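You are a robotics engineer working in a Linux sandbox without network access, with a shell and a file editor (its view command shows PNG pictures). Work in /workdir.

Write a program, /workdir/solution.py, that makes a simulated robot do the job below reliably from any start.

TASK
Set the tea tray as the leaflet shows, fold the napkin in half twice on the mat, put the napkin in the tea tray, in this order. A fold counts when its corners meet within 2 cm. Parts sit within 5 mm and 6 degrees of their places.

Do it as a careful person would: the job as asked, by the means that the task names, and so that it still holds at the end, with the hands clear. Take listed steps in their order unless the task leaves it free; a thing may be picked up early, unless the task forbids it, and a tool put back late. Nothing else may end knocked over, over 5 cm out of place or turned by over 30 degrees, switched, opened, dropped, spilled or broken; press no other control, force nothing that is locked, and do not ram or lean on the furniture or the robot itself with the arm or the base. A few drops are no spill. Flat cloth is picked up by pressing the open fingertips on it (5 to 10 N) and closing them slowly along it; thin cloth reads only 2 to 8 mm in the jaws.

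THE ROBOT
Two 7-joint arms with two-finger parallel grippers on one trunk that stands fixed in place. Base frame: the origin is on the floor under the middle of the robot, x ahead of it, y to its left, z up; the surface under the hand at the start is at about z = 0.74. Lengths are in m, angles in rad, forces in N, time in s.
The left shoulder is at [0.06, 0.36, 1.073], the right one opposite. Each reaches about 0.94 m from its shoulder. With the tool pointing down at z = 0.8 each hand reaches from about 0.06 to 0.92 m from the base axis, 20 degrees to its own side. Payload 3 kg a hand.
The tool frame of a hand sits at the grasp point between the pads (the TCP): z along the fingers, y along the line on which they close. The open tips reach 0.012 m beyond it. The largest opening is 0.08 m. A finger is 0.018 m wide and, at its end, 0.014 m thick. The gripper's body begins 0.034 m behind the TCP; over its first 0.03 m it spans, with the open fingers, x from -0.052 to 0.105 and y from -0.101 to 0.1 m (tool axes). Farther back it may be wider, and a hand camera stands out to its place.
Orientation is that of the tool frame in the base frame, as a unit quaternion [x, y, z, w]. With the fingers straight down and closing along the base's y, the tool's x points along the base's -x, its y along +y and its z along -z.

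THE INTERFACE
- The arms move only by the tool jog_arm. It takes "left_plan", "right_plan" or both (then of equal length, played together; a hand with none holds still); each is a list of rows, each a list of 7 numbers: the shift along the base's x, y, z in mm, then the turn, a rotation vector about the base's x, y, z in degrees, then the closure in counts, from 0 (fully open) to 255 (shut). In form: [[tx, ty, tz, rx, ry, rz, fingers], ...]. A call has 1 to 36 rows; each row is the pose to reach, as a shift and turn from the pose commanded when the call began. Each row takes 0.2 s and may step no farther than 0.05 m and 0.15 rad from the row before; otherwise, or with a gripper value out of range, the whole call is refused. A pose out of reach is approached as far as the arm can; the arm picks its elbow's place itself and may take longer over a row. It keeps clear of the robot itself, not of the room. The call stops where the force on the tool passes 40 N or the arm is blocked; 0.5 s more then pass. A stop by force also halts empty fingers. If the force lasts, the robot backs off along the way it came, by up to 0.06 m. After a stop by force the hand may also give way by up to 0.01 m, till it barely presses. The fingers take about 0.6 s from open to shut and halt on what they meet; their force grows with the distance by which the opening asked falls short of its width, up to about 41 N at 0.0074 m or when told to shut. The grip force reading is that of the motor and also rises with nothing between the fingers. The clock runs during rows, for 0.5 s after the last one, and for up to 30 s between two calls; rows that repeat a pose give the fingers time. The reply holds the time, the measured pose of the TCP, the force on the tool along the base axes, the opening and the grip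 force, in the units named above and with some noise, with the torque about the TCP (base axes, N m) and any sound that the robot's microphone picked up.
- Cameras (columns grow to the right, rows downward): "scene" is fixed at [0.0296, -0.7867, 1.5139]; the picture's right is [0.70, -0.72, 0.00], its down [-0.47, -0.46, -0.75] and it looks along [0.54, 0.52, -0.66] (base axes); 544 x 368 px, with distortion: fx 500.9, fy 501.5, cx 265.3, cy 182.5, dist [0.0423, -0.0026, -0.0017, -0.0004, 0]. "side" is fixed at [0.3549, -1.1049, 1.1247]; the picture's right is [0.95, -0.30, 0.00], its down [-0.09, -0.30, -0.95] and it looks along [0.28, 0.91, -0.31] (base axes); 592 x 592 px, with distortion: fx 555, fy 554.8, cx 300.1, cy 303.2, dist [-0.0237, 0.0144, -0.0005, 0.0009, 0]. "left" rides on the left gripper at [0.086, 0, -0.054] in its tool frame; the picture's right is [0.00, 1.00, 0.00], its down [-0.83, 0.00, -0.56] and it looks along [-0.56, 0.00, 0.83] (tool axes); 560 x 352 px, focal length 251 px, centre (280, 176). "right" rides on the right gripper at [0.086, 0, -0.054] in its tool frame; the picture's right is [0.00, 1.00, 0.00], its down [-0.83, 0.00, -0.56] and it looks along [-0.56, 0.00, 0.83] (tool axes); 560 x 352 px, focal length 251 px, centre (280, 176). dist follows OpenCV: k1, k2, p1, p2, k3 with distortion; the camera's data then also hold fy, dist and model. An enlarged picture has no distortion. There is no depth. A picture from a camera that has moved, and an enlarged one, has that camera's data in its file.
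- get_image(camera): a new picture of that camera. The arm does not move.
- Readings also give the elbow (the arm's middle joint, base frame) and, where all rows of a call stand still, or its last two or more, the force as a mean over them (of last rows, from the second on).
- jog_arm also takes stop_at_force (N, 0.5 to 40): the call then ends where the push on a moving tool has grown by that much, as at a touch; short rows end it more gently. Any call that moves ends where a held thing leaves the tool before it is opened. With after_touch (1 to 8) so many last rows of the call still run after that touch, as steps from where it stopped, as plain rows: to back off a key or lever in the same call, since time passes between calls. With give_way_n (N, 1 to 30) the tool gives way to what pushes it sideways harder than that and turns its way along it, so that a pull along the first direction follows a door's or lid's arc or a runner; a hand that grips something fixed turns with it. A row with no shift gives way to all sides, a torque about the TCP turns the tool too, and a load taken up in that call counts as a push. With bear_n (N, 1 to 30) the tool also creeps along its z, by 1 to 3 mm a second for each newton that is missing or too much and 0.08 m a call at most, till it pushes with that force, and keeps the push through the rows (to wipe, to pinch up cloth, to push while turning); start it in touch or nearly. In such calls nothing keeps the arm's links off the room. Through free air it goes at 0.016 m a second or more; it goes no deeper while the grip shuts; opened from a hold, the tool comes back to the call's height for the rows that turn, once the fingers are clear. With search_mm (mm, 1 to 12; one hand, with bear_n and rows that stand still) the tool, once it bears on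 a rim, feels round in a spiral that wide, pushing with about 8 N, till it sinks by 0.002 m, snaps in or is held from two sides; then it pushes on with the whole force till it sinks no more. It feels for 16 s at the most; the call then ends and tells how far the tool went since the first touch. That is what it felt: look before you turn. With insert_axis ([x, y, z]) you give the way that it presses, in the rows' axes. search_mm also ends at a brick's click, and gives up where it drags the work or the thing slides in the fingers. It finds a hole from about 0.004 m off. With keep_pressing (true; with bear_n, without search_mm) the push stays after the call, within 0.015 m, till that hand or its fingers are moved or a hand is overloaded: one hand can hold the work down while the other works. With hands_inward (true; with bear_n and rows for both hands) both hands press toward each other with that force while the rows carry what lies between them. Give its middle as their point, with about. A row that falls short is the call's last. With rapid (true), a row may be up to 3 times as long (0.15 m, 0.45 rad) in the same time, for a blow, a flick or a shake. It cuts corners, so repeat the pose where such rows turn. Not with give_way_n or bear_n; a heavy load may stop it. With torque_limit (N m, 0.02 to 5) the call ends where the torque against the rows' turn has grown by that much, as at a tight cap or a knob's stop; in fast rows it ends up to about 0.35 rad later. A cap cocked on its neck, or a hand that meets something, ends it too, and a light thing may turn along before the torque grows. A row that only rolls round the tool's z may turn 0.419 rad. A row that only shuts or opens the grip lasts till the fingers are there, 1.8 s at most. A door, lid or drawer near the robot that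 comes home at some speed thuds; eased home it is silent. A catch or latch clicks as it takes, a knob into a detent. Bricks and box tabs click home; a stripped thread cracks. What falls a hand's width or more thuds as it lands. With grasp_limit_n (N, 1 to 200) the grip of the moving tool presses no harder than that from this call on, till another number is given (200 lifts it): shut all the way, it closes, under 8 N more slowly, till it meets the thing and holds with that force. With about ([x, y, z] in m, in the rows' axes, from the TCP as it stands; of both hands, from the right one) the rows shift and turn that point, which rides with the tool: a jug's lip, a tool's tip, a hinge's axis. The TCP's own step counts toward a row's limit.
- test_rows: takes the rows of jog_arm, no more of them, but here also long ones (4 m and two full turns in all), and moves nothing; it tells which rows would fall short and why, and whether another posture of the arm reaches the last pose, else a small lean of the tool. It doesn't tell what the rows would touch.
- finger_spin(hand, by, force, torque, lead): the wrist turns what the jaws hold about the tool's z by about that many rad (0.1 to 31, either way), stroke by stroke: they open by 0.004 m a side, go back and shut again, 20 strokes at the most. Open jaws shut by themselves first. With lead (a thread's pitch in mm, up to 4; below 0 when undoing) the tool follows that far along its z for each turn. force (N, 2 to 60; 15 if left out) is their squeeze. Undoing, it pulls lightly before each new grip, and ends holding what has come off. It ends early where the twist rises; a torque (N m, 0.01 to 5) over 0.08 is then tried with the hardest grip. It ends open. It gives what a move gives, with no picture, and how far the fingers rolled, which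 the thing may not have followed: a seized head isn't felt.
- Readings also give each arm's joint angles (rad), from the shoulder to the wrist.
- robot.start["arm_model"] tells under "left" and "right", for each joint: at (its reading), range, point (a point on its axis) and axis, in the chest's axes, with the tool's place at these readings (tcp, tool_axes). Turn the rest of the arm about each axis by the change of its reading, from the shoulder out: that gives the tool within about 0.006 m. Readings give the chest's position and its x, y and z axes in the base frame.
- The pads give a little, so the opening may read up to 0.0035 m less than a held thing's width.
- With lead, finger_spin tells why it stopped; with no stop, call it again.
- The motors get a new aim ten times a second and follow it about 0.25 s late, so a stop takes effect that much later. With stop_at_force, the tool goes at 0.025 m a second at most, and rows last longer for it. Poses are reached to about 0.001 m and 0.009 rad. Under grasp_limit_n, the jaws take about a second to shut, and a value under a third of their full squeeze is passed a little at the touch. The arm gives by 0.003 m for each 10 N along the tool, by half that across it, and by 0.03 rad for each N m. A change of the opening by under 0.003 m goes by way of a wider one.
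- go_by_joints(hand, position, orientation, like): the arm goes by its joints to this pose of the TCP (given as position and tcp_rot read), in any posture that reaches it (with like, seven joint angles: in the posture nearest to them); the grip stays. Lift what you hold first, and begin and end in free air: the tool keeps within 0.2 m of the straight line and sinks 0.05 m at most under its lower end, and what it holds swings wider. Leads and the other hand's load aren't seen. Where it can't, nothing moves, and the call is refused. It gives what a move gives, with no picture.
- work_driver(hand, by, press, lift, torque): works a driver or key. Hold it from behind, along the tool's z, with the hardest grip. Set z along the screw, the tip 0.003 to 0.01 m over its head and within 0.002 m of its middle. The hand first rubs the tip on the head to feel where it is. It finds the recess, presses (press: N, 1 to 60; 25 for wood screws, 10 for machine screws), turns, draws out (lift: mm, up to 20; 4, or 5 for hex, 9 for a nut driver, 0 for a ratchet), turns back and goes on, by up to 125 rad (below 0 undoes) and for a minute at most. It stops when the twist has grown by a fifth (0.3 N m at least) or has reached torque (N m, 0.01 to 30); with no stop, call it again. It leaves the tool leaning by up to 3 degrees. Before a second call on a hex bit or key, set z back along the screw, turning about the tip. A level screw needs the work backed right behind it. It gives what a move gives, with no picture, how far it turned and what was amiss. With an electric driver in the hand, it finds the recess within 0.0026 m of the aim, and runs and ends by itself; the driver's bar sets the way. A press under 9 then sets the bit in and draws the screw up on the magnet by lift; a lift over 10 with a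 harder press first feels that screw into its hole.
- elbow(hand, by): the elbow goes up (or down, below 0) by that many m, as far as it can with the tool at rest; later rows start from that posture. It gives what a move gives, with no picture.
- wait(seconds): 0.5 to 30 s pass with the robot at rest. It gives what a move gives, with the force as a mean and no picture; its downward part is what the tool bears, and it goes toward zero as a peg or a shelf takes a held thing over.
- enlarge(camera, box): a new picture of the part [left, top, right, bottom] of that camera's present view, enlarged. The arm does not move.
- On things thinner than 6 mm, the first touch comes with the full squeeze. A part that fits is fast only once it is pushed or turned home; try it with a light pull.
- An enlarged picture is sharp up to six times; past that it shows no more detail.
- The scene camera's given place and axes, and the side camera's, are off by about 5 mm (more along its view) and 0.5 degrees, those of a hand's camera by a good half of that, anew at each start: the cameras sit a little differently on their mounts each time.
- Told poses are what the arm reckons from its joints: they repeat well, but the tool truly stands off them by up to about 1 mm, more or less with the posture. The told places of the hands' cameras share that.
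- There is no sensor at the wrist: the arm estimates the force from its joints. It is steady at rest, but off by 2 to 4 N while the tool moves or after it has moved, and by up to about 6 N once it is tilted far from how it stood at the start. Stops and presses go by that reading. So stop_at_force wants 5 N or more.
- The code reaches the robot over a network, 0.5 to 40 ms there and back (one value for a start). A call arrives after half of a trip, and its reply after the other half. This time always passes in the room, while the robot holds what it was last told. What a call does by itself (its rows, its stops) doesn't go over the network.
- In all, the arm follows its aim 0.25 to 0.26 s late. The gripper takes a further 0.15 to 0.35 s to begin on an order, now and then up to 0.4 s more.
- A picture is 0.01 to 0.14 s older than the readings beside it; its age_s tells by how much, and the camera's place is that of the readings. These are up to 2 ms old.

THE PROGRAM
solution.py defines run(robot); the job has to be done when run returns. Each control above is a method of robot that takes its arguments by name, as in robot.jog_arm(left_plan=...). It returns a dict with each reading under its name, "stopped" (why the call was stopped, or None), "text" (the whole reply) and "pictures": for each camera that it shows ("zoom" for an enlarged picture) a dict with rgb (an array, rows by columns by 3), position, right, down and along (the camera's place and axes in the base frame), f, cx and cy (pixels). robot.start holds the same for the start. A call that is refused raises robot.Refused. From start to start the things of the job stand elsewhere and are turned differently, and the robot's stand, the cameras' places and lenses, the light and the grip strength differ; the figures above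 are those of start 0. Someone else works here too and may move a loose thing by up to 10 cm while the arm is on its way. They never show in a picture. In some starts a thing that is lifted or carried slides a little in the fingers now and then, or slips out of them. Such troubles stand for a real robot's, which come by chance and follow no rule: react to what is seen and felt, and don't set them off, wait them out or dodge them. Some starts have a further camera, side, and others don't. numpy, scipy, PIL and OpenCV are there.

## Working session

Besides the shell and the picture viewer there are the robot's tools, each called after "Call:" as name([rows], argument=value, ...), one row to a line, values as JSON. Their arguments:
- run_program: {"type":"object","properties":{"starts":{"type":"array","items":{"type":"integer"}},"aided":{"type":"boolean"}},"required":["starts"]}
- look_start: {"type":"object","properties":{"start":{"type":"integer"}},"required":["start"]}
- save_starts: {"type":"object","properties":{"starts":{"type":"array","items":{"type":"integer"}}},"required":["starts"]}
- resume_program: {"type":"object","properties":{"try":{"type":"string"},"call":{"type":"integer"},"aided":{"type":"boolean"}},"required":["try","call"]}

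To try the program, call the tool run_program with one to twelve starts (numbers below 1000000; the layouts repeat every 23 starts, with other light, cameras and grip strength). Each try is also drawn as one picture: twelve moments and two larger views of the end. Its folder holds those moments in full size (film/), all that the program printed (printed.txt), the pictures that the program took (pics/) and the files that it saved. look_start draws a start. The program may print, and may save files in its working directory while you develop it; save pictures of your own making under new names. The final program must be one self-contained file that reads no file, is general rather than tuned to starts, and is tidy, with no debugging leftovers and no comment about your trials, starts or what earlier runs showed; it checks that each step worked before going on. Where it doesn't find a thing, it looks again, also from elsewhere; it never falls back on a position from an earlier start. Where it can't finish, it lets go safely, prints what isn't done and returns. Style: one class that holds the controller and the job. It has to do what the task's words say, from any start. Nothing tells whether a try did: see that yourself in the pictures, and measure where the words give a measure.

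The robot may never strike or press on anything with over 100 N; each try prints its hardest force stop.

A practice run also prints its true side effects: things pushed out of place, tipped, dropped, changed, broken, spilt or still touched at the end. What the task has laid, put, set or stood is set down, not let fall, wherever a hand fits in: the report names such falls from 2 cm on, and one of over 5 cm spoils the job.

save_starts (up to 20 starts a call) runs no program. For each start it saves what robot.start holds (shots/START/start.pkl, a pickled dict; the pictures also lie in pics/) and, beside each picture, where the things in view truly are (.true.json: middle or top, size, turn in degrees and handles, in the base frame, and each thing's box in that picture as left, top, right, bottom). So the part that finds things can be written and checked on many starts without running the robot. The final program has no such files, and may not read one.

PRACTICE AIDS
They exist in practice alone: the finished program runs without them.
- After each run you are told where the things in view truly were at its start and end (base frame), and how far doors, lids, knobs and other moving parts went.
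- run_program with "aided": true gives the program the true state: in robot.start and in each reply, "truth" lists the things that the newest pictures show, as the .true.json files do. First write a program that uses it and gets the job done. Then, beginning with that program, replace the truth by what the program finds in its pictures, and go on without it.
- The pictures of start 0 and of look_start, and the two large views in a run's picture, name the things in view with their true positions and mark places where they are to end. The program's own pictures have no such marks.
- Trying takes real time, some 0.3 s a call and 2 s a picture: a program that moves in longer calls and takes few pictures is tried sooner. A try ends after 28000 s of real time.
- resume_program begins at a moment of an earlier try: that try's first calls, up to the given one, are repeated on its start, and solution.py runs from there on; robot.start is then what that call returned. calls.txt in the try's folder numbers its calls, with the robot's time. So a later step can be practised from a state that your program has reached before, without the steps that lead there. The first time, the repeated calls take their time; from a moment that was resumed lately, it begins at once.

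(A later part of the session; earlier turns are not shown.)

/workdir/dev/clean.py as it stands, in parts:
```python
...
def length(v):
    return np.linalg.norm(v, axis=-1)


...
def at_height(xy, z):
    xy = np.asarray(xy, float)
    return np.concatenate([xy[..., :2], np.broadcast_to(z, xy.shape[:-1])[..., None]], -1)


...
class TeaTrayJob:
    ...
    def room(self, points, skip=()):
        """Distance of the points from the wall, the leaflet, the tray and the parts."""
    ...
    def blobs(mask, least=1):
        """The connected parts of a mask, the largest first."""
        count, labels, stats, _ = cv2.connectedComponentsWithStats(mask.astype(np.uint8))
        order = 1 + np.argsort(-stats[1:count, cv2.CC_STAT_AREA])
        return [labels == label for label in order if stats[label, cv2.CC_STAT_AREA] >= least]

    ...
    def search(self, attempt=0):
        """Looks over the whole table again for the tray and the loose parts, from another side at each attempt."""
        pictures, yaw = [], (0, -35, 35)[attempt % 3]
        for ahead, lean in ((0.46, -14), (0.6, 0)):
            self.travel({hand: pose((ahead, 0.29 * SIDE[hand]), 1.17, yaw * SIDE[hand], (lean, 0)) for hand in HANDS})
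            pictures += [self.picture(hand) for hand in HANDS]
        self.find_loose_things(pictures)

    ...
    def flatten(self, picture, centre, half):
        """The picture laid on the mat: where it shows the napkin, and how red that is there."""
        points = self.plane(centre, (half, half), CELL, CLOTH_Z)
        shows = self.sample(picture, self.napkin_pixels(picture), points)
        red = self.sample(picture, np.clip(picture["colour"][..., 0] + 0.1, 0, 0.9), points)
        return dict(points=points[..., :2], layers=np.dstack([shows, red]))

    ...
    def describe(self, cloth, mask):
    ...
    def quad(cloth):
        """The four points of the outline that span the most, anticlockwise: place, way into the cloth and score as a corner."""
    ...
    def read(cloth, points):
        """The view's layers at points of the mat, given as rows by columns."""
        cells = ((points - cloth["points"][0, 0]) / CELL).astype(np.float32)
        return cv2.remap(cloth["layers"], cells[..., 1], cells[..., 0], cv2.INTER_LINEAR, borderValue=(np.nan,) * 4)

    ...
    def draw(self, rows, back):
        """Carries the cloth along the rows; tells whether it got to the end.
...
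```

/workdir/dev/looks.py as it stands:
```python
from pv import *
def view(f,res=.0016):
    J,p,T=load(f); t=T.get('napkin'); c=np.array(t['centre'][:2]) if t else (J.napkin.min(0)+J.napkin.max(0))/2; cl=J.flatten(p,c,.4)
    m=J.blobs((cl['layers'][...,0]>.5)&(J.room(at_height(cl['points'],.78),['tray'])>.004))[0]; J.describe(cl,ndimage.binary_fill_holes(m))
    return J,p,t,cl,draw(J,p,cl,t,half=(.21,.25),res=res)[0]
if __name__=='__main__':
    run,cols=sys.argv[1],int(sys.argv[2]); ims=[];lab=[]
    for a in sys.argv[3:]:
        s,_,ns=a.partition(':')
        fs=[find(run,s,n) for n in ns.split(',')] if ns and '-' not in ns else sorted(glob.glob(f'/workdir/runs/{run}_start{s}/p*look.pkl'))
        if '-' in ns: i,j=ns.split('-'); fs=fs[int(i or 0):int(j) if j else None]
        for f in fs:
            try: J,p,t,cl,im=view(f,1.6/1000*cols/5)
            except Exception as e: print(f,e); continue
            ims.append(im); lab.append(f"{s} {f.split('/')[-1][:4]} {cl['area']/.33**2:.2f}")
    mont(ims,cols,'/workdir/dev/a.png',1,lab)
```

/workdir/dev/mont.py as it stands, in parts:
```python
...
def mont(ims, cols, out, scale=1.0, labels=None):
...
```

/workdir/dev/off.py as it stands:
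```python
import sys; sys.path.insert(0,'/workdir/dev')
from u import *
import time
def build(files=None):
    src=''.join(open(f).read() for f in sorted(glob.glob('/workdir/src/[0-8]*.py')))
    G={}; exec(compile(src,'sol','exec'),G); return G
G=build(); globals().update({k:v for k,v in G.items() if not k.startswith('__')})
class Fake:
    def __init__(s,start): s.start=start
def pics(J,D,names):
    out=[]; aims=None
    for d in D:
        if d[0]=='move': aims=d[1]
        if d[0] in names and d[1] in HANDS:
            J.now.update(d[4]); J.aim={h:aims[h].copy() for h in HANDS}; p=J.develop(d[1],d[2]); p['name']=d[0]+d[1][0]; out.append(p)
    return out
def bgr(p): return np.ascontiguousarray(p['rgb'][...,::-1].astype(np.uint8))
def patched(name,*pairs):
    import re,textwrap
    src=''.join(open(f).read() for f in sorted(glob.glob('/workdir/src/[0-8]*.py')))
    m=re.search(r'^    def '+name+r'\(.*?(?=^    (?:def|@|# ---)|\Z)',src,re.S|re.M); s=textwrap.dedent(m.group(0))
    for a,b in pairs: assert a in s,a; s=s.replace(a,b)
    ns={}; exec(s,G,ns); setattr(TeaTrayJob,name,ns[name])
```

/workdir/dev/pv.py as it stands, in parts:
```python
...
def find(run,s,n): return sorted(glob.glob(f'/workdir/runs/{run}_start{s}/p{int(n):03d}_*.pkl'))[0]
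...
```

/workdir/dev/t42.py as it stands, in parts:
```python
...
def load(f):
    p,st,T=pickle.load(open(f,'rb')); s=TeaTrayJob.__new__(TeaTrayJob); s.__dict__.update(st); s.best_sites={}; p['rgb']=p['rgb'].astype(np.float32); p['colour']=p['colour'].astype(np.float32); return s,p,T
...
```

View /workdir/dev/a.png

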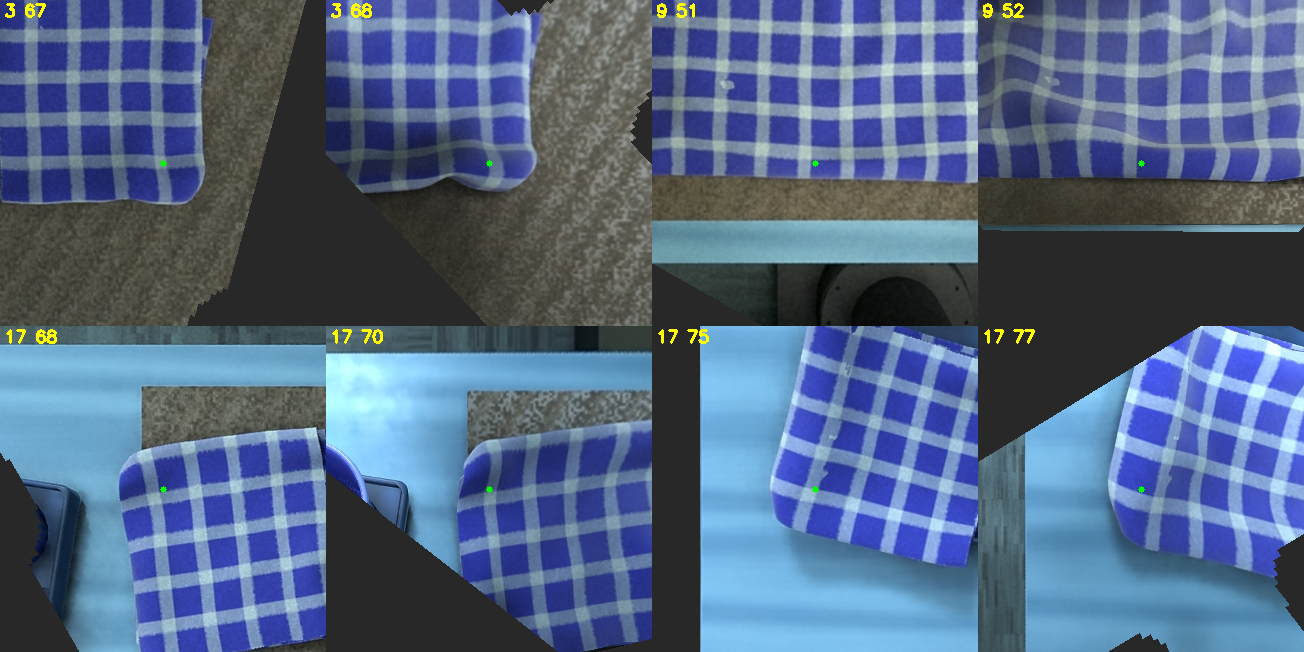

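```bash
cd /workdir/dev; python3 pv.py 098 3 0.8 17:73,74,75 0:54,55,56; tail -32 ../runs/098_start0/log.txt | cut -c1-220; grep -n -E '^(30[3-9]|31[0-5])\b' ../runs/098_start17/calls.txt | cut -c1-200
```

```text
              pic p062_look_search left 
              pic p063_look_search right 
              pic p064_look_search left 
              pic p065_look_search right 
 557.5 #276   search [4] 
              pic p066_look_search left 
              pic p067_look_search right 
              pic p068_look_search left 
              pic p069_look_search right 
 565.2 #282   search [5] 
              pic p070_look_search left 
              pic p071_look_search right 
              pic p072_look_search left 
              pic p073_look_search right 
 574.6 #288 clear_hands [] 
  File "solution.py", line 1944, in run
    try: job.run()
         ~~~~~~~^^
  File "solution.py", line 1994, in _run
    try: s.survey(); s.set_tray(); s.place_napkin(); s.set_tray(); _log('DONE')
                                   ~~~~~~~~~~~~~~^^
  File "solution.py", line 1864, in place_napkin
    fold = self.halve()
  File "solution.py", line 1631, in halve
    cloth = self.look_at_napkin()
  File "solution.py", line 1956, in _look2
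    _stack.append('look'); c=_look(s,*a,**k); _stack.pop(); q=s.quad(c); P=np.array([k['at'] for k in q])
                             ~~~~~^^^^^^^^^^
  File "solution.py", line 1081, in look_at_napkin
    raise RuntimeError("the napkin was not found")
 RuntimeError('the napkin was not found')
END 583.0 cpu 60.5 {tea caddy:[0.6524, -0.29, 0.746], sugar tin:[0.681, -0.3485, 0.746], milk powder tin:[0.7091, -0.4059, 0.746], enamel cup:[0.7383, -0.4655, 0.746]} [0.5996, -0.4256, 26.075]
303:303 640.4 s jog_arm
304:304 640.4 s get_image
305:305 642.0 s jog_arm
306:306 643.6 s jog_arm
307:307 646.6 s jog_arm
308:308 648.5 s jog_arm
309:309 655.6 s jog_arm
310:310 657.5 s jog_arm
311:311 658.8 s jog_arm
312:312 661.5 s jog_arm
313:313 661.5 s enlarge
314:314 663.0 s jog_arm
315:315 663.0 s enlarge
```

View /workdir/dev/a.png

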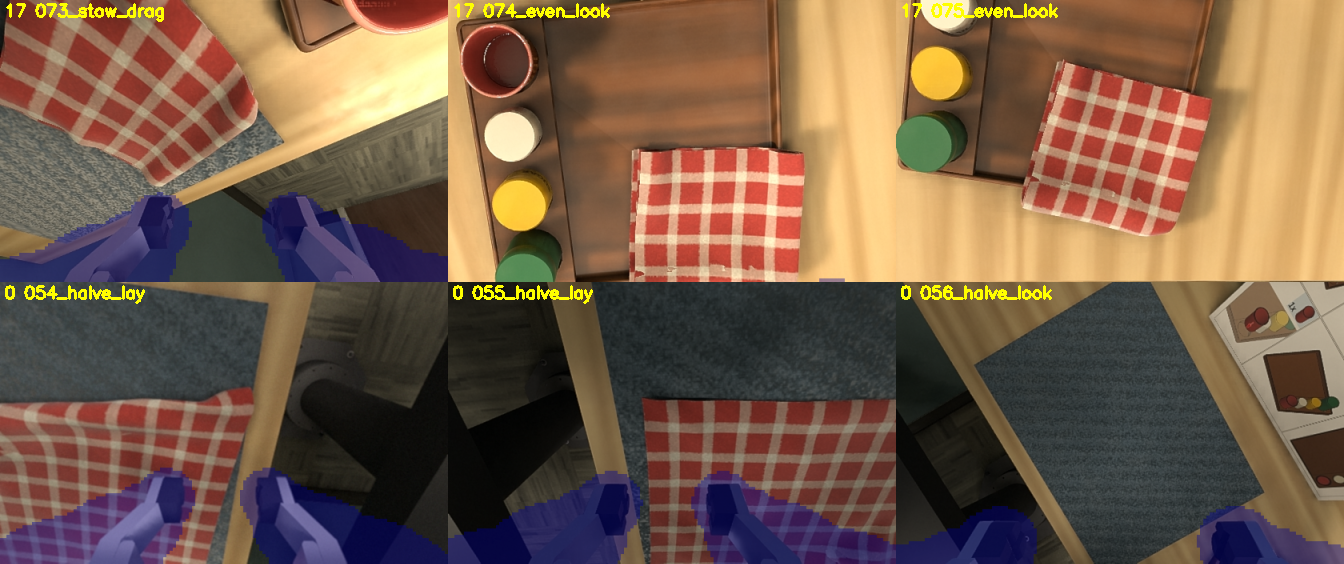

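```bash
cd /workdir/dev; awk '/ 463\.[0-9] #/{p=1} p' ../runs/098_start0/log.txt | head -24 | cut -c1-230; python3 pv.py 098 3 0.8 0:57,59,61,63,71,73; awk '/ 578\.[0-9] #/{p=1} p' ../runs/098_start17/log.txt | head -20 | cut -c1-200
```

```text
 463.5 #238   LOOK p53 area 0.84 0.95 0.96 0.62 0.40 [239 337 302 328] [456 396]
           FOLD  dists [237, 259, 298, 327, 335, 450]  open 0.8 mid [0.561, 0.011]
 463.5 #238   part_layers [<cloth>] 
          -> part_layers False
 463.5 #238   lay [square, <cloth>, [[1.9582, [[0.6917, -0.0646, 170.8016], [0.4113, -0.0973, -5.439]]], [1.5135, [[0.7221, 0.1288, 265.5154], [0.6917, -0.0646, -263.2689]]], [-0.1103, [[0.4355, 0.1512, -5.439], [0.7221, 0.1288, -
           PLAN square cost 0.66 site [0.4324, 0.0446, 179.8728] r [ 0.411 -0.097] 97>90 t-12 L12 l [0.435 0.151] -94>-90 t-12 L12
              pic p054_halve_lay right 
 475.5 #240     offset [<cloth>, <cloth>, [0.4113, -0.0973], False] 
            -> offset [-0.0004, 0.0028]
              pic p055_halve_lay left 
 475.5 #241     offset [<cloth>, <cloth>, [0.4355, 0.1512], False] 
            -> offset [-0.0012, -0.0012]
 475.5 #241     pinch [{right:<cloth>, left:<cloth>}, 7] 
                . r[0.4111, -0.0944, 0.7581] F[2.5, -0.2, 2.3] w0.04 g0.3 touch
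                . l[0.4346, 0.1505, 0.7581] F[-0.8, 0.8, 4.3] w0.04 g0.8 touch
                . l[0.4341, 0.1497, 0.7585] F[-0.7, 0.9, 4.2] w0.0 g31.6 r[0.4107, -0.0941, 0.7581] F[1.2, 1.4, 4.4] w0.0 g25.5 
                . r[0.4106, -0.0938, 0.7583] F[1.1, -0.2, 2.8] w0.0439 g0.1 touch
                . l[0.4349, 0.1504, 0.7583] F[-0.7, 0.6, 3.1] w0.0439 g0.0 touch
                . l[0.4346, 0.1499, 0.7581] F[-3.6, -0.2, 8.2] w0.0022 g35.4 r[0.4111, -0.0934, 0.7589] F[2.3, 0.9, 7.1] w0.0018 g41.0 
            -> pinch True
 526.8 #255     let_go [[right, left], [-0.0, 0.0], True] 
          -> lay <plan True>
           JOINTS go_by_joints left [0.4, 0.2, 0.4, 1.7, -0.6, 1.5, -1.1] [1.0, 0.2, -0.2, 1.7, -0.5, 1.4, -1.2] None
            pic p056_halve_look left 
 578.6 #274   LOOK p65 area 0.27 0.40 0.76 0.54 0.65 [151 171 173 172] [232 239]
           FOLD  dists [6, 7, 13, 17, 17, 19] z[1, 1, 9, 5] open 0.26 mid [0.679, -0.076]
           READ [[-1, 10], [-6, 12], [-13, 2]] w [20, -13] [1.   0.99] true [[], [[-11, 16], [-15, 11], [-18, 5], [-2, -1]]]
 578.6 #274   drag [<fold 31>, <(9, 3)>, [0.7295, -0.143, 0.0483], [0.1844, 0.2493]] 
           PLAN drag cost 0.35 from [0.6983, -0.0009, 76.2489] site [0.8092, 0.0673, 51.5402] yaw -194>-212 L12 z0.815
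              pic p066_even_drag left 
 584.8 #276     offset [<cloth>, <cloth>, [0.6983, -0.0009], True] 
            -> offset [-0.0072, -0.0044]
 584.8 #276     pinch [{left:<cloth>}, 11] 
                . l[0.6975, 0.0183, 0.7583] F[0.3, -0.3, 3.2] w0.0496 g0.4 touch
                . l[0.6926, -0.0047, 0.7578] F[-0.6, 4.7, 11.2] w0.0027 g43.4 
            -> pinch True
 596.1 #281     let_go [[left], [0.0286, 0.036], False] 
          -> drag <fold 7>
           JOINTS go_by_joints left [-0.3, 0.2, 1.0, 1.9, -0.4, 0.6, -2.8] [0.5, 0.1, 0.1, 1.9, -0.1, 0.6, -2.9] None
            pic p067_even_look left 
 604.7 #286   LOOK p67 area 0.27 0.40 0.74 0.63 0.76 [159 165 175 167] [232 240]
           FOLD  dists [1, 7, 8, 17, 17, 18] z[1, 2, 9, 4] open 0.26 mid [0.789, 0.025]
           READ [[-2, 9], [-7, 11], [-13, 1]] w [17, -15] [1.   0.99] true [[], [[-13, 13], [-13, 12], [-17, 7], [-2, -1]]]
 604.7 #286   stroke [[[[0.747, 0.0039], [0.735, 0.0156]]]] 
```

View /workdir/dev/a.png

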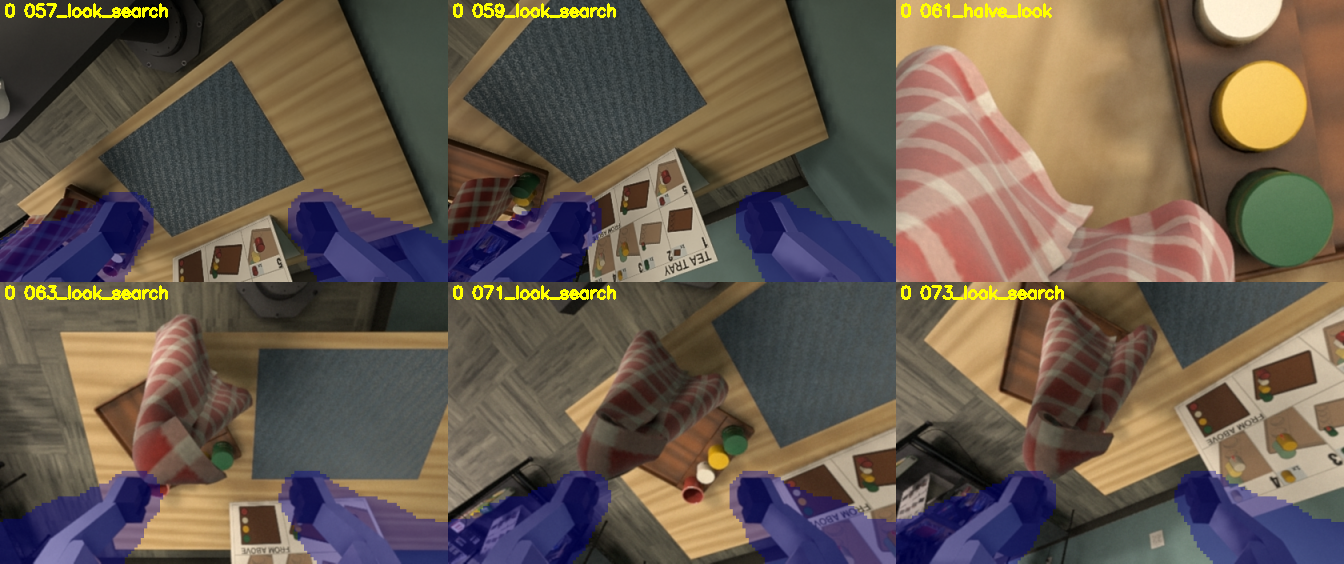

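```bash
cd /workdir/dev; cat > t51.py <<'E'
from looks import *
ims=[];lab=[]
for a in sys.argv[3:]:
    s,ns=a.split(':'); c=None
    for n in ns.split(','):
        J,p,T=load(find(sys.argv[1],s,n)); t=T['napkin']
        cl=J.flatten(p,np.array(t['centre'][:2]),.4); m=J.blobs((cl['layers'][...,0]>.5)&(J.room(at_height(cl['points'],.78),['tray'])>.004))[0]; J.describe(cl,ndimage.binary_fill_holes(m))
        if c is None: c=min(J.quad(cl),key=lambda k:k['score'])['tip']
        C=np.array(t['own_corners']); k=C[np.argmin(length(C[:,:2]-c))]
        ims.append(draw(J,p,cl,t,half=(.075,.075),res=.0007,c=k[:2])[0]); lab.append(f'{s} {n} z{1000*k[2]-743:.0f}')
mont(ims,int(sys.argv[2]),'/workdir/dev/a.png',1,lab)
E
python3 t51.py 098 7 1:49,51,52,54,55,59,62,67,68,70,71,73,75,82 2:46,48,49,51,53,55,60 4:61,63,64,66,67,69,72 21:67,69,72,75,77,78,79
```

```text
(no output)
```

View /workdir/dev/a.png

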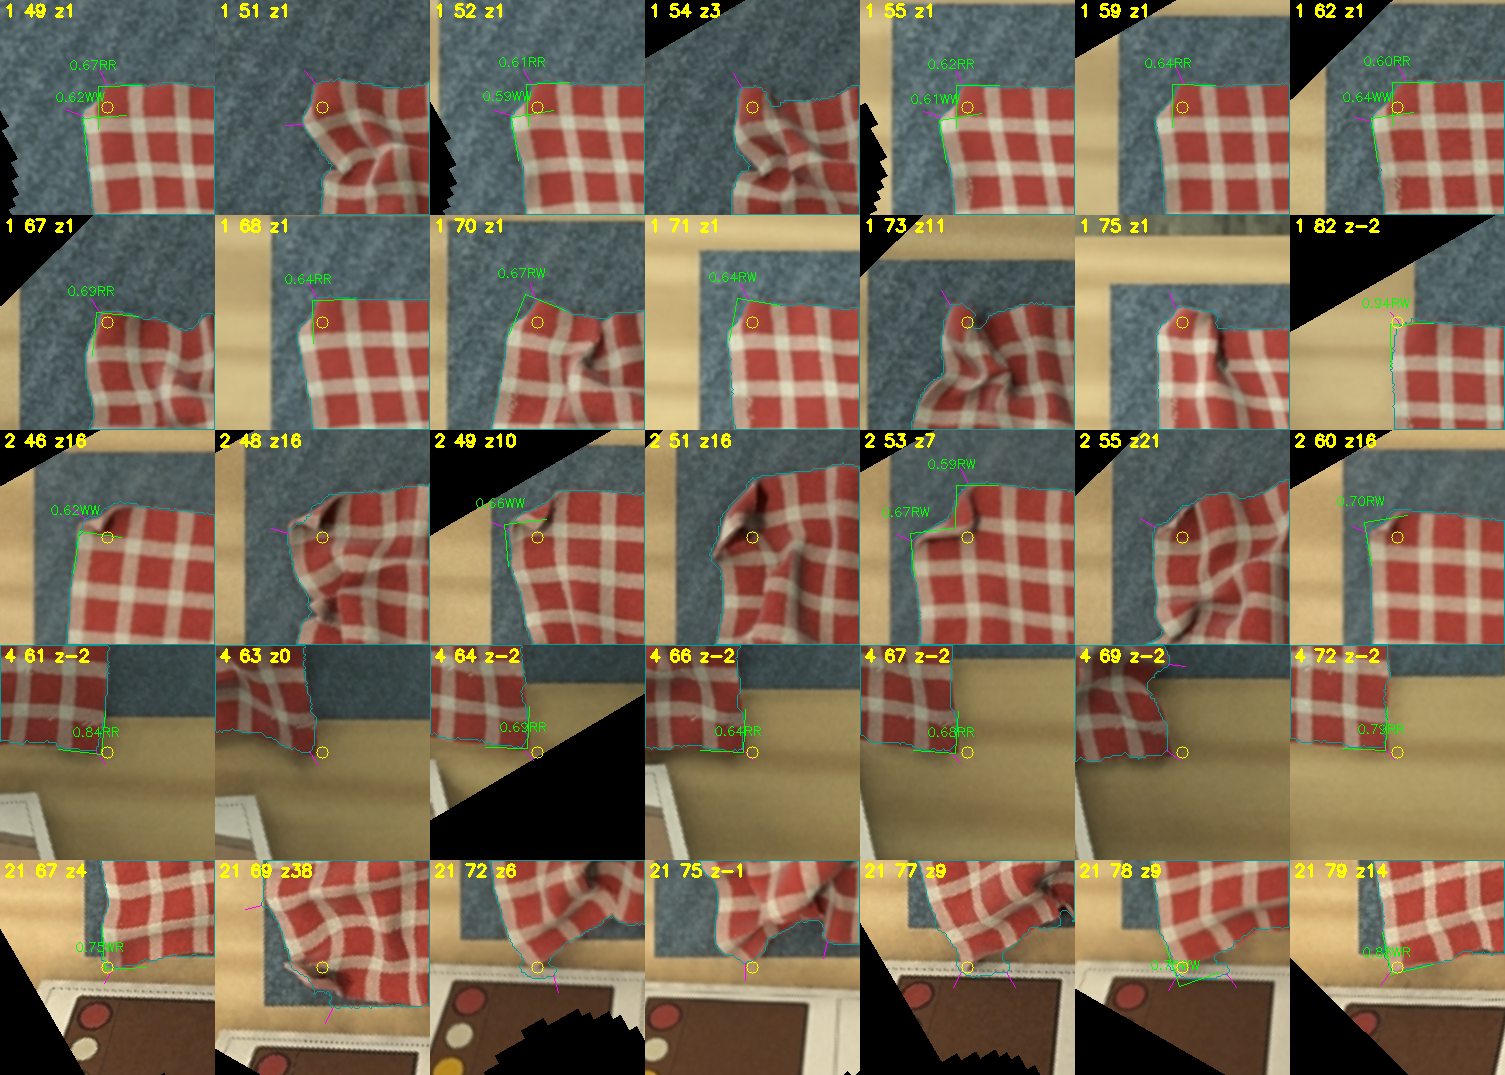

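```bash
cd /workdir/dev; cat > t52.py <<'E'
from looks import *
ims=[];lab=[]
for a in sys.argv[3:]:
    s,ref,ns=a.split(':')
    def get(n):
        J,p,T=load(find(sys.argv[1],s,n)); t=T['napkin']; return J,p,t,np.array(t['own_corners'])
    J,p,t,C=get(ref)
    cl=J.flatten(p,np.array(t['centre'][:2]),.4); m=J.blobs((cl['layers'][...,0]>.5)&(J.room(at_height(cl['points'],.78),['tray'])>.004))[0]; J.describe(cl,ndimage.binary_fill_holes(m))
    i=np.argmin(length(C[:,:2]-min(J.quad(cl),key=lambda k:k['score'])['tip']))
    for n in ns.split(','):
        J,p,t,C=get(n); k=C[i]
        ims.append(draw(J,p,None,t,half=(.075,.075),res=.0007,c=k[:2])[0]); lab.append(f'{s} {n} z{1000*k[2]-743:.0f}')
mont(ims,int(sys.argv[2]),'/workdir/dev/a.png',1,lab)
E
python3 t52.py 098 7 1:59:30,32,35,38,39,40,43,75,77,79,80,81,82,85 2:60:32,35,37,40,43,45,63,71,72,76,80,82,83,86 5:84:65,68,69,70,73,76,77 13:90:71,74,75,77,80,83,87
```

```text
(no output)
```

View /workdir/dev/a.png

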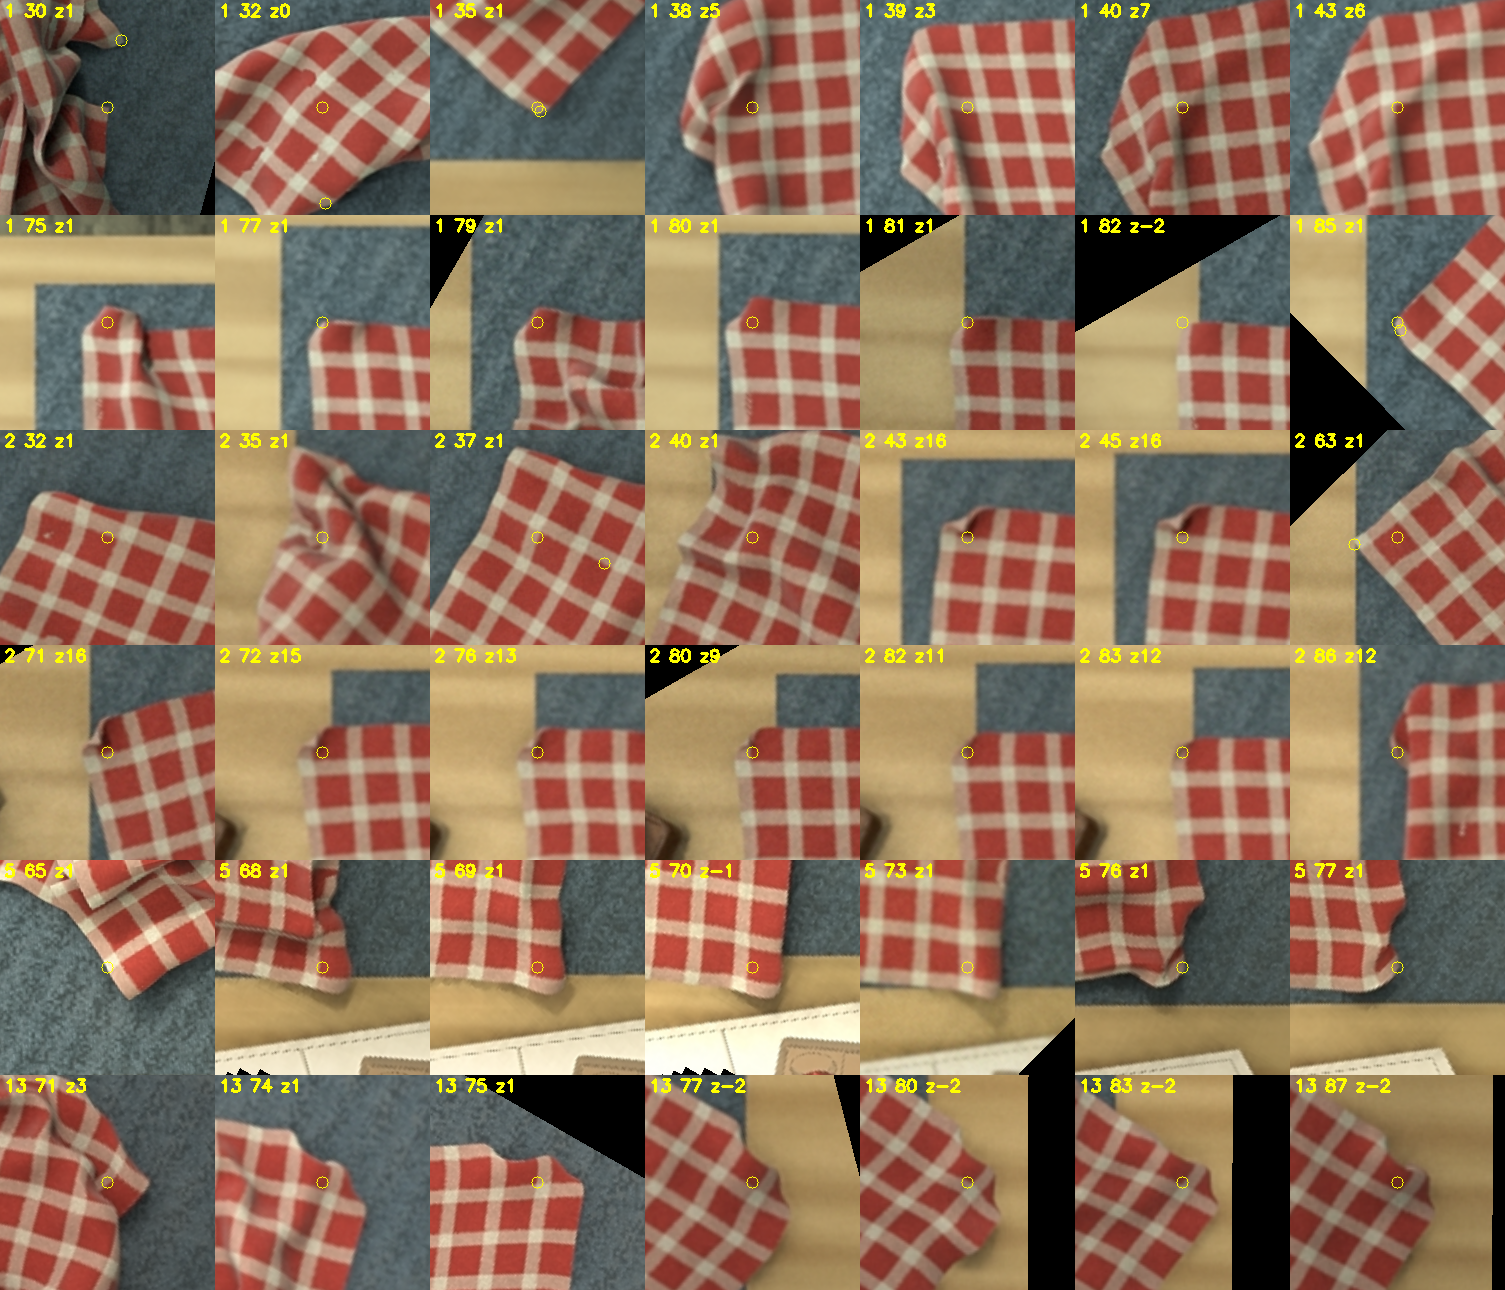

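```bash
cd /workdir/dev; cat > t53.py <<'E'
import re,glob,sys,numpy as np
ev=[]
for f in sorted(glob.glob('/workdir/runs/0[6-9]*_start*/log.txt')):
    prev=None; acts=[]; L=open(f).read().split('\n')
    for i,l in enumerate(L):
        m=re.search(r'([\d.]+) #\d+ +LOOK p(\d+) area ([\d.]+) ([\d. -]+)\[',l)
        if m:
            d=re.search(r'dists (\[.*?\])',L[i+1]); 
            if not d: continue
            cur=dict(t=float(m[1]),p=int(m[2]),a=float(m[3]),s=sorted(map(float,m[4].split())),d=eval(d[1]))
            if prev: ev.append((f.split('/')[-2].replace('_start',':'),prev,acts,cur))
            prev=cur; acts=[]
        m=re.search(r'PLAN (\w+)',l)
        if m and 'NOPLAN' not in l: acts.append(m[1])
        if re.search(r'#\d+ +stroke',l): acts.append('s%d'%(l.count('[[0')+l.count('[[-0')))
        if '-> stroke False' in l and acts: acts.pop()
        if 'pinch False' in l: acts.append('X')
if __name__=='__main__':
  for name in sys.argv[1:]:
    print('==',name)
    for r,a,acts,b in ev:
        if acts and acts[0]==name: print(r,a['p'],a['a'],a['s'][:2],a['d'][:3],'X' if 'X' in acts else '','->',b['a'],b['d'][:3],round(b['t']-a['t']))
E
python3 t53.py first square | cut -c1-100
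```

```text
== first
061:1 19 0.97 [0.4, 0.85] [256, 327, 333]  -> 0.52 [1, 4, 333] 34
061:7 23 0.95 [0.4, 0.91] [287, 304, 328]  -> 0.53 [37, 38, 287] 34
062:0 29 0.98 [0.4, 0.94] [320, 321, 330]  -> 0.52 [0, 5, 332] 37
062:1 31 0.94 [0.4, 0.61] [283, 292, 306]  -> 0.51 [7, 25, 301] 36
062:10 25 0.94 [0.75, 0.79] [296, 307, 308]  -> 0.51 [6, 24, 310] 34
062:17 19 0.96 [0.6, 0.68] [305, 319, 330]  -> 0.52 [17, 57, 314] 45
062:19 23 0.91 [0.4, 0.88] [301, 319, 320]  -> 0.53 [22, 114, 307] 39
062:20 21 0.98 [0.72, 0.83] [296, 305, 327] X -> 0.85 [267, 279, 306] 60
062:20 27 0.91 [0.59, 0.67] [289, 294, 306]  -> 0.51 [2, 13, 328] 33
062:21 35 0.93 [0.72, 0.91] [244, 321, 328]  -> 0.5 [15, 33, 299] 36
062:3 18 1.0 [0.67, 0.93] [314, 316, 326]  -> 0.51 [5, 26, 314] 39
062:6 27 0.95 [0.91, 0.95] [313, 327, 328]  -> 0.51 [4, 9, 327] 35
062:9 36 0.97 [0.4, 0.93] [280, 286, 336]  -> 0.53 [4, 21, 316] 40
070:3 1 1.0 [0.68, 0.93] [314, 316, 326]  -> 0.51 [4, 21, 321] 54
077:3 4 1.0 [0.94, 0.95] [322, 326, 329]  -> 0.34 [9, 15, 323] 62
080:23 58 0.96 [0.84, 0.92] [313, 318, 327]  -> 0.51 [5, 11, 331] 42
080:23 85 0.99 [0.85, 0.85] [293, 311, 329]  -> 0.49 [7, 15, 315] 38
080:24 49 1.01 [0.87, 0.89] [329, 329, 331]  -> 0.52 [4, 7, 330] 37
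080:26 64 1.0 [0.83, 0.9] [326, 335, 336]  -> 0.51 [4, 4, 333] 38
080:28 50 1.01 [0.87, 0.89] [327, 328, 329]  -> 0.52 [9, 23, 313] 39
080:30 70 0.98 [0.89, 0.91] [321, 324, 324]  -> 0.53 [12, 71, 315] 38
080:32 47 0.97 [0.89, 0.9] [315, 323, 326]  -> 0.54 [18, 69, 317] 38
080:32 59 1.03 [0.86, 0.9] [330, 332, 333]  -> 0.52 [3, 18, 331] 39
080:33 67 0.93 [0.86, 0.9] [300, 308, 309]  -> 0.56 [46, 85, 285] 38
080:40 82 1.0 [0.82, 0.94] [325, 328, 334]  -> 0.51 [3, 4, 329] 38
080:42 56 1.03 [0.83, 0.91] [332, 334, 335]  -> 0.52 [4, 7, 334] 36
098:1 82 1.0 [0.89, 0.91] [328, 332, 334]  -> 0.52 [4, 6, 330] 39
098:17 57 1.01 [0.89, 0.96] [324, 327, 338]  -> 0.52 [5, 21, 329] 38
098:2 60 1.02 [0.72, 0.9] [315, 317, 331]  -> 0.5 [8, 30, 316] 48
098:21 79 0.99 [0.88, 0.92] [318, 328, 331]  -> 0.51 [3, 12, 330] 40
098:3 60 1.02 [0.95, 0.97] [333, 335, 336]  -> 0.53 [4, 13, 332] 42
098:4 72 0.99 [0.78, 0.91] [329, 331, 331]  -> 0.5 [2, 9, 327] 44
098:5 47 1.0 [0.78, 0.79] [321, 327, 329]  -> 0.52 [1, 9, 324] 39
098:8 51 0.98 [0.88, 0.91] [316, 325, 330]  -> 0.54 [30, 118, 278] 38
098:8 65 1.05 [0.86, 0.93] [332, 334, 335]  -> 0.52 [2, 8, 335] 54
098:8 74 1.01 [0.88, 0.93] [319, 334, 334]  -> 0.5 [1, 30, 328] 39
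098:8 88 1.02 [0.79, 0.89] [329, 330, 331]  -> 0.53 [26, 42, 309] 44
098:9 43 1.05 [0.86, 0.95] [333, 334, 335]  -> 0.52 [20, 21, 318] 42
== square
061:1 14 0.7 [0.4, 0.4] [173, 247, 272]  -> 0.83 [210, 283, 290] 48
062:0 25 0.68 [0.4, 0.4] [243, 273, 287]  -> 0.89 [293, 303, 313] 46
062:1 28 0.85 [0.4, 0.62] [234, 299, 313]  -> 0.94 [283, 292, 306] 63
062:10 22 0.85 [0.4, 0.82] [274, 279, 291]  -> 0.94 [296, 307, 308] 46
062:20 24 0.85 [0.7, 0.77] [267, 279, 306]  -> 0.91 [289, 294, 306] 39
062:21 30 0.85 [0.68, 0.69] [227, 314, 320]  -> 0.85 [187, 300, 304] 41
062:6 16 0.88 [0.4, 0.72] [257, 308, 324]  -> 0.29 [22, 91, 236] 68
062:7 29 0.67 [0.4, 0.4] [228, 228, 232]  -> 0.68 [210, 214, 240] 41
062:7 32 0.68 [0.4, 0.4] [210, 214, 240]  -> 0.68 [111, 262, 290] 59
062:7 35 0.68 [0.4, 0.4] [111, 262, 290]  -> 0.8 [203, 271, 301] 36
080:23 74 0.69 [0.4, 0.9] [100, 254, 311]  -> 0.94 [299, 303, 313] 36
080:24 45 0.8 [0.64, 0.68] [180, 312, 315]  -> 0.94 [303, 315, 323] 54
080:26 85 0.69 [0.4, 0.64] [109, 300, 308]  -> 0.93 [292, 295, 298] 49
080:28 61 0.67 [0.4, 0.4] [113, 297, 304]  -> 0.74 [186, 271, 307] 44
080:32 38 0.66 [0.4, 0.4] [182, 274, 278]  -> 0.87 [266, 275, 319] 58
080:33 49 0.68 [0.4, 0.61] [182, 224, 266]  -> 0.75 [208, 258, 273] 48
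080:33 57 0.84 [0.4, 0.4] [224, 286, 297]  -> 0.94 [292, 295, 313] 56
080:36 55 0.66 [0.4, 0.4] [176, 285, 299]  -> 0.88 [298, 298, 302] 54
098:1 62 1.0 [0.62, 0.91] [315, 318, 329] X -> 0.98 [313, 317, 317] 78
098:5 73 0.87 [0.71, 0.82] [272, 299, 310]  -> 0.91 [291, 303, 308] 54
098:9 91 0.66 [0.4, 0.4] [111, 240, 247]  -> 0.78 [178, 261, 291] 46
```

```bash
cd /workdir/dev; cat > t54.py <<'E'
import re,glob,sys,numpy as np,pickle,os
from t53 import ev
def corners(r,p):
    f=glob.glob(f"/workdir/runs/{r.replace(':','_start')}/p{p:03d}_*.pkl")
    return np.array(pickle.load(open(f[0],'rb'))[2]['napkin']['own_corners']) if f else None
def deficits(C):
    # shortfall of each corner against a rigid square laid on the other three
    out=[]
    for i in range(4):
        a,b,c=C[(i+1)%4,:2],C[(i+2)%4,:2],C[(i+3)%4,:2]; m=(a+c)/2; u=m-b; u/=np.linalg.norm(u)
        out.append(1000*((m+.2355*u)-C[i,:2])@u)
    return np.array(out)
for r,a,acts,b in ev:
    if r[:3] in('080','098','062') and a['a']>.9 and b['a']>.84 and a['s'][0]<.72 and a['s'][1]>.8 and acts:
        A,B=corners(r,a['p']),corners(r,b['p'])
        if A is None or B is None: continue
        d=deficits(A); i=d.argmax(); u=A[(i+2)%4,:2]-A[i,:2]; u/=np.linalg.norm(u)
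        mv=[1000*(B[(i+k)%4,:2]-A[(i+k)%4,:2])@u for k in (0,2)]
        print(r,a['p'],'+'.join(acts),f"c{i} def {d[i]:.0f}>{deficits(B)[i]:.0f} z{1000*A[i,2]-743:.0f}>{1000*B[i,2]-743:.0f} in {mv[0]:.0f} opp {mv[1]:.0f} sc {a['s'][0]}>{b['s'][0]}")
E
python3 t54.py
```

```text
062:19 21 s2 c2 def 63>52 z9>4 in -14 opp -5 sc 0.4>0.4
062:19 22 s2 c2 def 52>14 z4>5 in -33 opp 0 sc 0.4>0.4
080:23 80 s1 c3 def 58>36 z1>1 in -21 opp 0 sc 0.57>0.4
080:25 68 s2 c2 def 47>34 z1>1 in 4 opp 33 sc 0.69>0.4
080:26 58 s1 c2 def 27>10 z9>-2 in -31 opp -20 sc 0.4>0.4
080:26 62 s1 c2 def 32>1 z2>-2 in -34 opp -15 sc 0.4>0.56
080:26 63 s2 c1 def 15>1 z-2>-2 in -10 opp 13 sc 0.56>0.83
080:30 43 corner c2 def 44>53 z1>1 in 11 opp -7 sc 0.68>0.63
080:30 45 s1 c2 def 53>49 z1>1 in 1 opp 8 sc 0.63>0.67
080:30 46 corner c2 def 49>60 z1>1 in 4 opp -3 sc 0.67>0.4
080:30 48 s1 c1 def 64>22 z1>1 in -40 opp 0 sc 0.4>0.68
080:30 54 s1 c2 def 73>69 z1>1 in 1 opp 7 sc 0.4>0.66
080:30 55 s1 c2 def 69>16 z1>1 in 13 opp 74 sc 0.66>0.65
080:30 56 s2 c1 def 46>35 z-2>1 in -11 opp 7 sc 0.65>0.64
080:30 57 s1 c1 def 35>21 z1>1 in 107 opp 138 sc 0.64>0.63
080:30 60 s1 c0 def 46>14 z-2>-2 in 9 opp 57 sc 0.63>0.76
080:30 67 corner c2 def 11>35 z4>6 in 7 opp -4 sc 0.4>0.66
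080:30 69 s1 c2 def 35>-2 z6>1 in -35 opp -13 sc 0.66>0.89
080:32 43 s2 c0 def 53>12 z29>15 in -28 opp -2 sc 0.4>0.71
080:32 46 s1 c1 def 53>10 z1>-2 in -40 opp 0 sc 0.64>0.89
080:32 58 s1 c1 def 61>3 z6>6 in 37 opp 98 sc 0.4>0.86
080:33 60 s2 c2 def 24>18 z1>1 in -11 opp 13 sc 0.63>0.66
080:33 61 corner c3 def 24>45 z1>1 in 6 opp -2 sc 0.66>0.8
080:36 64 s1 c2 def 34>3 z1>-2 in -30 opp -2 sc 0.57>0.83
080:36 75 s2 c1 def 28>41 z-2>-2 in 15 opp -16 sc 0.4>0.7
080:40 66 corner c1 def 29>73 z1>1 in 24 opp -6 sc 0.71>0.49
080:40 68 s1 c1 def 73>32 z1>-2 in -46 opp -8 sc 0.49>0.66
080:40 69 corner c2 def 34>33 z1>0 in -2 opp -8 sc 0.66>0.56
080:40 72 s1 c1 def 47>19 z-2>1 in 35 opp 65 sc 0.57>0.77
080:40 76 corner c2 def 41>47 z-2>0 in 6 opp 0 sc 0.64>0.4
080:40 79 s2 c2 def 47>15 z0>-2 in -9 opp 5 sc 0.4>0.57
080:40 80 s1 c2 def 15>13 z-2>-2 in 11 opp 27 sc 0.57>0.77
080:42 44 s1 c3 def 52>2 z1>1 in -46 opp -3 sc 0.55>0.79
080:42 53 s1 c1 def 20>19 z-1>-1 in 0 opp 0 sc 0.69>0.69
080:42 54 s2 c1 def 19>1 z-1>-2 in -20 opp 20 sc 0.69>0.76
098:1 46 corner c3 def 51>50 z1>1 in -18 opp -15 sc 0.63>0.65
098:1 49 corner c2 def 24>22 z6>5 in -1 opp -5 sc 0.65>0.4
098:1 52 corner c0 def 18>29 z12>11 in 4 opp -5 sc 0.6>0.4
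098:1 55 corner c0 def 18>18 z5>11 in 2 opp -4 sc 0.6>0.4
098:1 57 s1 c3 def 44>18 z9>1 in -22 opp -8 sc 0.4>0.59
098:1 58 s2 c2 def 21>1 z6>2 in -19 opp 18 sc 0.59>0.63
098:1 59 s2 c3 def 25>19 z1>1 in -6 opp 1 sc 0.63>0.64
098:1 60 s1 c3 def 19>22 z1>1 in 21 opp 22 sc 0.64>0.65
098:1 61 s2 c3 def 22>19 z1>1 in -4 opp -5 sc 0.65>0.62
098:1 62 square+X c3 def 19>23 z1>1 in 14 opp -5 sc 0.62>0.64
098:1 65 corner c3 def 23>52 z1>1 in 3 opp 0 sc 0.64>0.69
098:1 67 s1 c3 def 52>18 z1>1 in -28 opp -6 sc 0.69>0.64
098:1 68 corner c3 def 18>57 z1>1 in 19 opp -7 sc 0.64>0.61
098:1 70 s1 c3 def 57>23 z1>1 in -33 opp -9 sc 0.61>0.63
098:1 71 corner c3 def 23>67 z1>11 in 21 opp -14 sc 0.63>0.4
098:1 74 s2 c3 def 67>32 z11>1 in -25 opp 3 sc 0.4>0.4
098:1 75 s2 c2 def 33>14 z5>5 in 29 opp 42 sc 0.4>0.77
098:1 79 s1 c3 def 46>12 z1>1 in -30 opp -13 sc 0.58>0.62
098:1 80 s1 c2 def 15>9 z6>3 in 28 opp 52 sc 0.62>0.74
098:13 75 s1 c3 def 32>35 z1>-2 in -83 opp -155 sc 0.59>0.4
098:13 83 corner c3 def 43>76 z-2>-2 in 17 opp -5 sc 0.63>0.54
098:13 86 s1 c3 def 40>49 z-2>-2 in 8 opp -10 sc 0.62>0.4
098:13 87 corner c3 def 49>84 z-2>-2 in 13 opp -1 sc 0.4>0.4
098:13 90 s2 c3 def 48>35 z-2>-2 in -11 opp -6 sc 0.62>0.64
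098:17 53 corner c1 def 25>42 z5>5 in 7 opp 0 sc 0.66>0.4
098:17 56 s1 c1 def 42>7 z5>12 in 34 opp 63 sc 0.4>0.89
098:2 46 corner c3 def 23>76 z16>16 in 22 opp -11 sc 0.4>0.4
098:2 48 s1 c3 def 76>45 z16>10 in -31 opp -3 sc 0.4>0.65
098:2 49 corner c3 def 45>85 z10>16 in 26 opp -9 sc 0.65>0.4
098:2 52 s2 c3 def 85>59 z16>7 in -1 opp 21 sc 0.4>0.58
098:2 53 corner c3 def 59>69 z7>21 in -2 opp -11 sc 0.58>0.4
098:2 55 s1 c3 def 69>29 z21>18 in -38 opp -1 sc 0.4>0.6
098:2 58 s2 c3 def 23>20 z18>16 in 0 opp 2 sc 0.65>0.6
098:2 59 s1 c3 def 20>21 z16>16 in 4 opp 5 sc 0.6>0.72
098:2 75 s1 c3 def 24>24 z13>13 in 20 opp 22 sc 0.4>0.67
098:2 76 corner c3 def 24>50 z13>12 in 11 opp -9 sc 0.67>0.74
098:2 79 s2 c3 def 13>19 z10>9 in 6 opp -2 sc 0.63>0.4
098:2 80 s2 c3 def 19>13 z9>9 in -6 opp 5 sc 0.4>0.4
098:2 81 s1 c3 def 13>15 z9>11 in 21 opp 21 sc 0.4>0.65
098:2 82 s2 c3 def 15>10 z11>12 in -4 opp 1 sc 0.65>0.66
098:2 83 sheet c3 def 10>52 z12>12 in 41 opp -35 sc 0.66>0.56
098:21 66 s1 c1 def 33>9 z-1>4 in 11 opp 44 sc 0.4>0.73
098:21 70 corner c1 def 71>60 z38>6 in -28 opp -7 sc 0.4>0.4
098:21 77 s2 c1 def 49>9 z9>9 in -1 opp 42 sc 0.4>0.7
098:21 78 s1 c2 def 9>4 z6>4 in 19 opp 30 sc 0.7>0.88
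098:3 59 s2 c1 def 17>-2 z1>1 in -21 opp 19 sc 0.68>0.95
098:4 64 corner c0 def 13>1 z12>12 in 3 opp -9 sc 0.68>0.64
098:4 66 s1 c2 def 20>-4 z-2>-2 in -32 opp -20 sc 0.64>0.67
098:4 67 corner c0 def 14>2 z12>11 in 3 opp -14 sc 0.67>0.4
098:4 69 s1 c2 def 26>4 z-2>-2 in -33 opp -17 sc 0.4>0.57
098:4 70 s1 c3 def 14>-4 z1>1 in -58 opp -32 sc 0.57>0.78
098:5 70 corner c1 def 43>54 z-1>1 in 13 opp -9 sc 0.4>0.71
098:5 80 s1 c1 def 55>21 z1>1 in -31 opp 0 sc 0.4>0.4
098:5 83 s1 c1 def 48>8 z1>-2 in -39 opp 0 sc 0.61>0.75
098:8 49 s2 c0 def 49>29 z1>1 in -25 opp 6 sc 0.4>0.4
098:8 50 s1 c0 def 29>9 z1>1 in 0 opp 27 sc 0.4>0.88
098:8 59 s2 c2 def 43>1 z1>-2 in -40 opp 15 sc 0.4>0.79
098:8 62 s1 c3 def 35>31 z2>3 in 0 opp -4 sc 0.4>0.4
098:8 63 s1 c3 def 31>-0 z3>1 in -80 opp -42 sc 0.4>0.86
098:8 73 s2 c3 def 34>6 z7>1 in -19 opp 17 sc 0.55>0.88
098:8 86 s1 c1 def 20>3 z-1>1 in 30 opp 59 sc 0.6>0.79
098:9 38 s2 c2 def 34>12 z1>1 in -14 opp 16 sc 0.4>0.4
```

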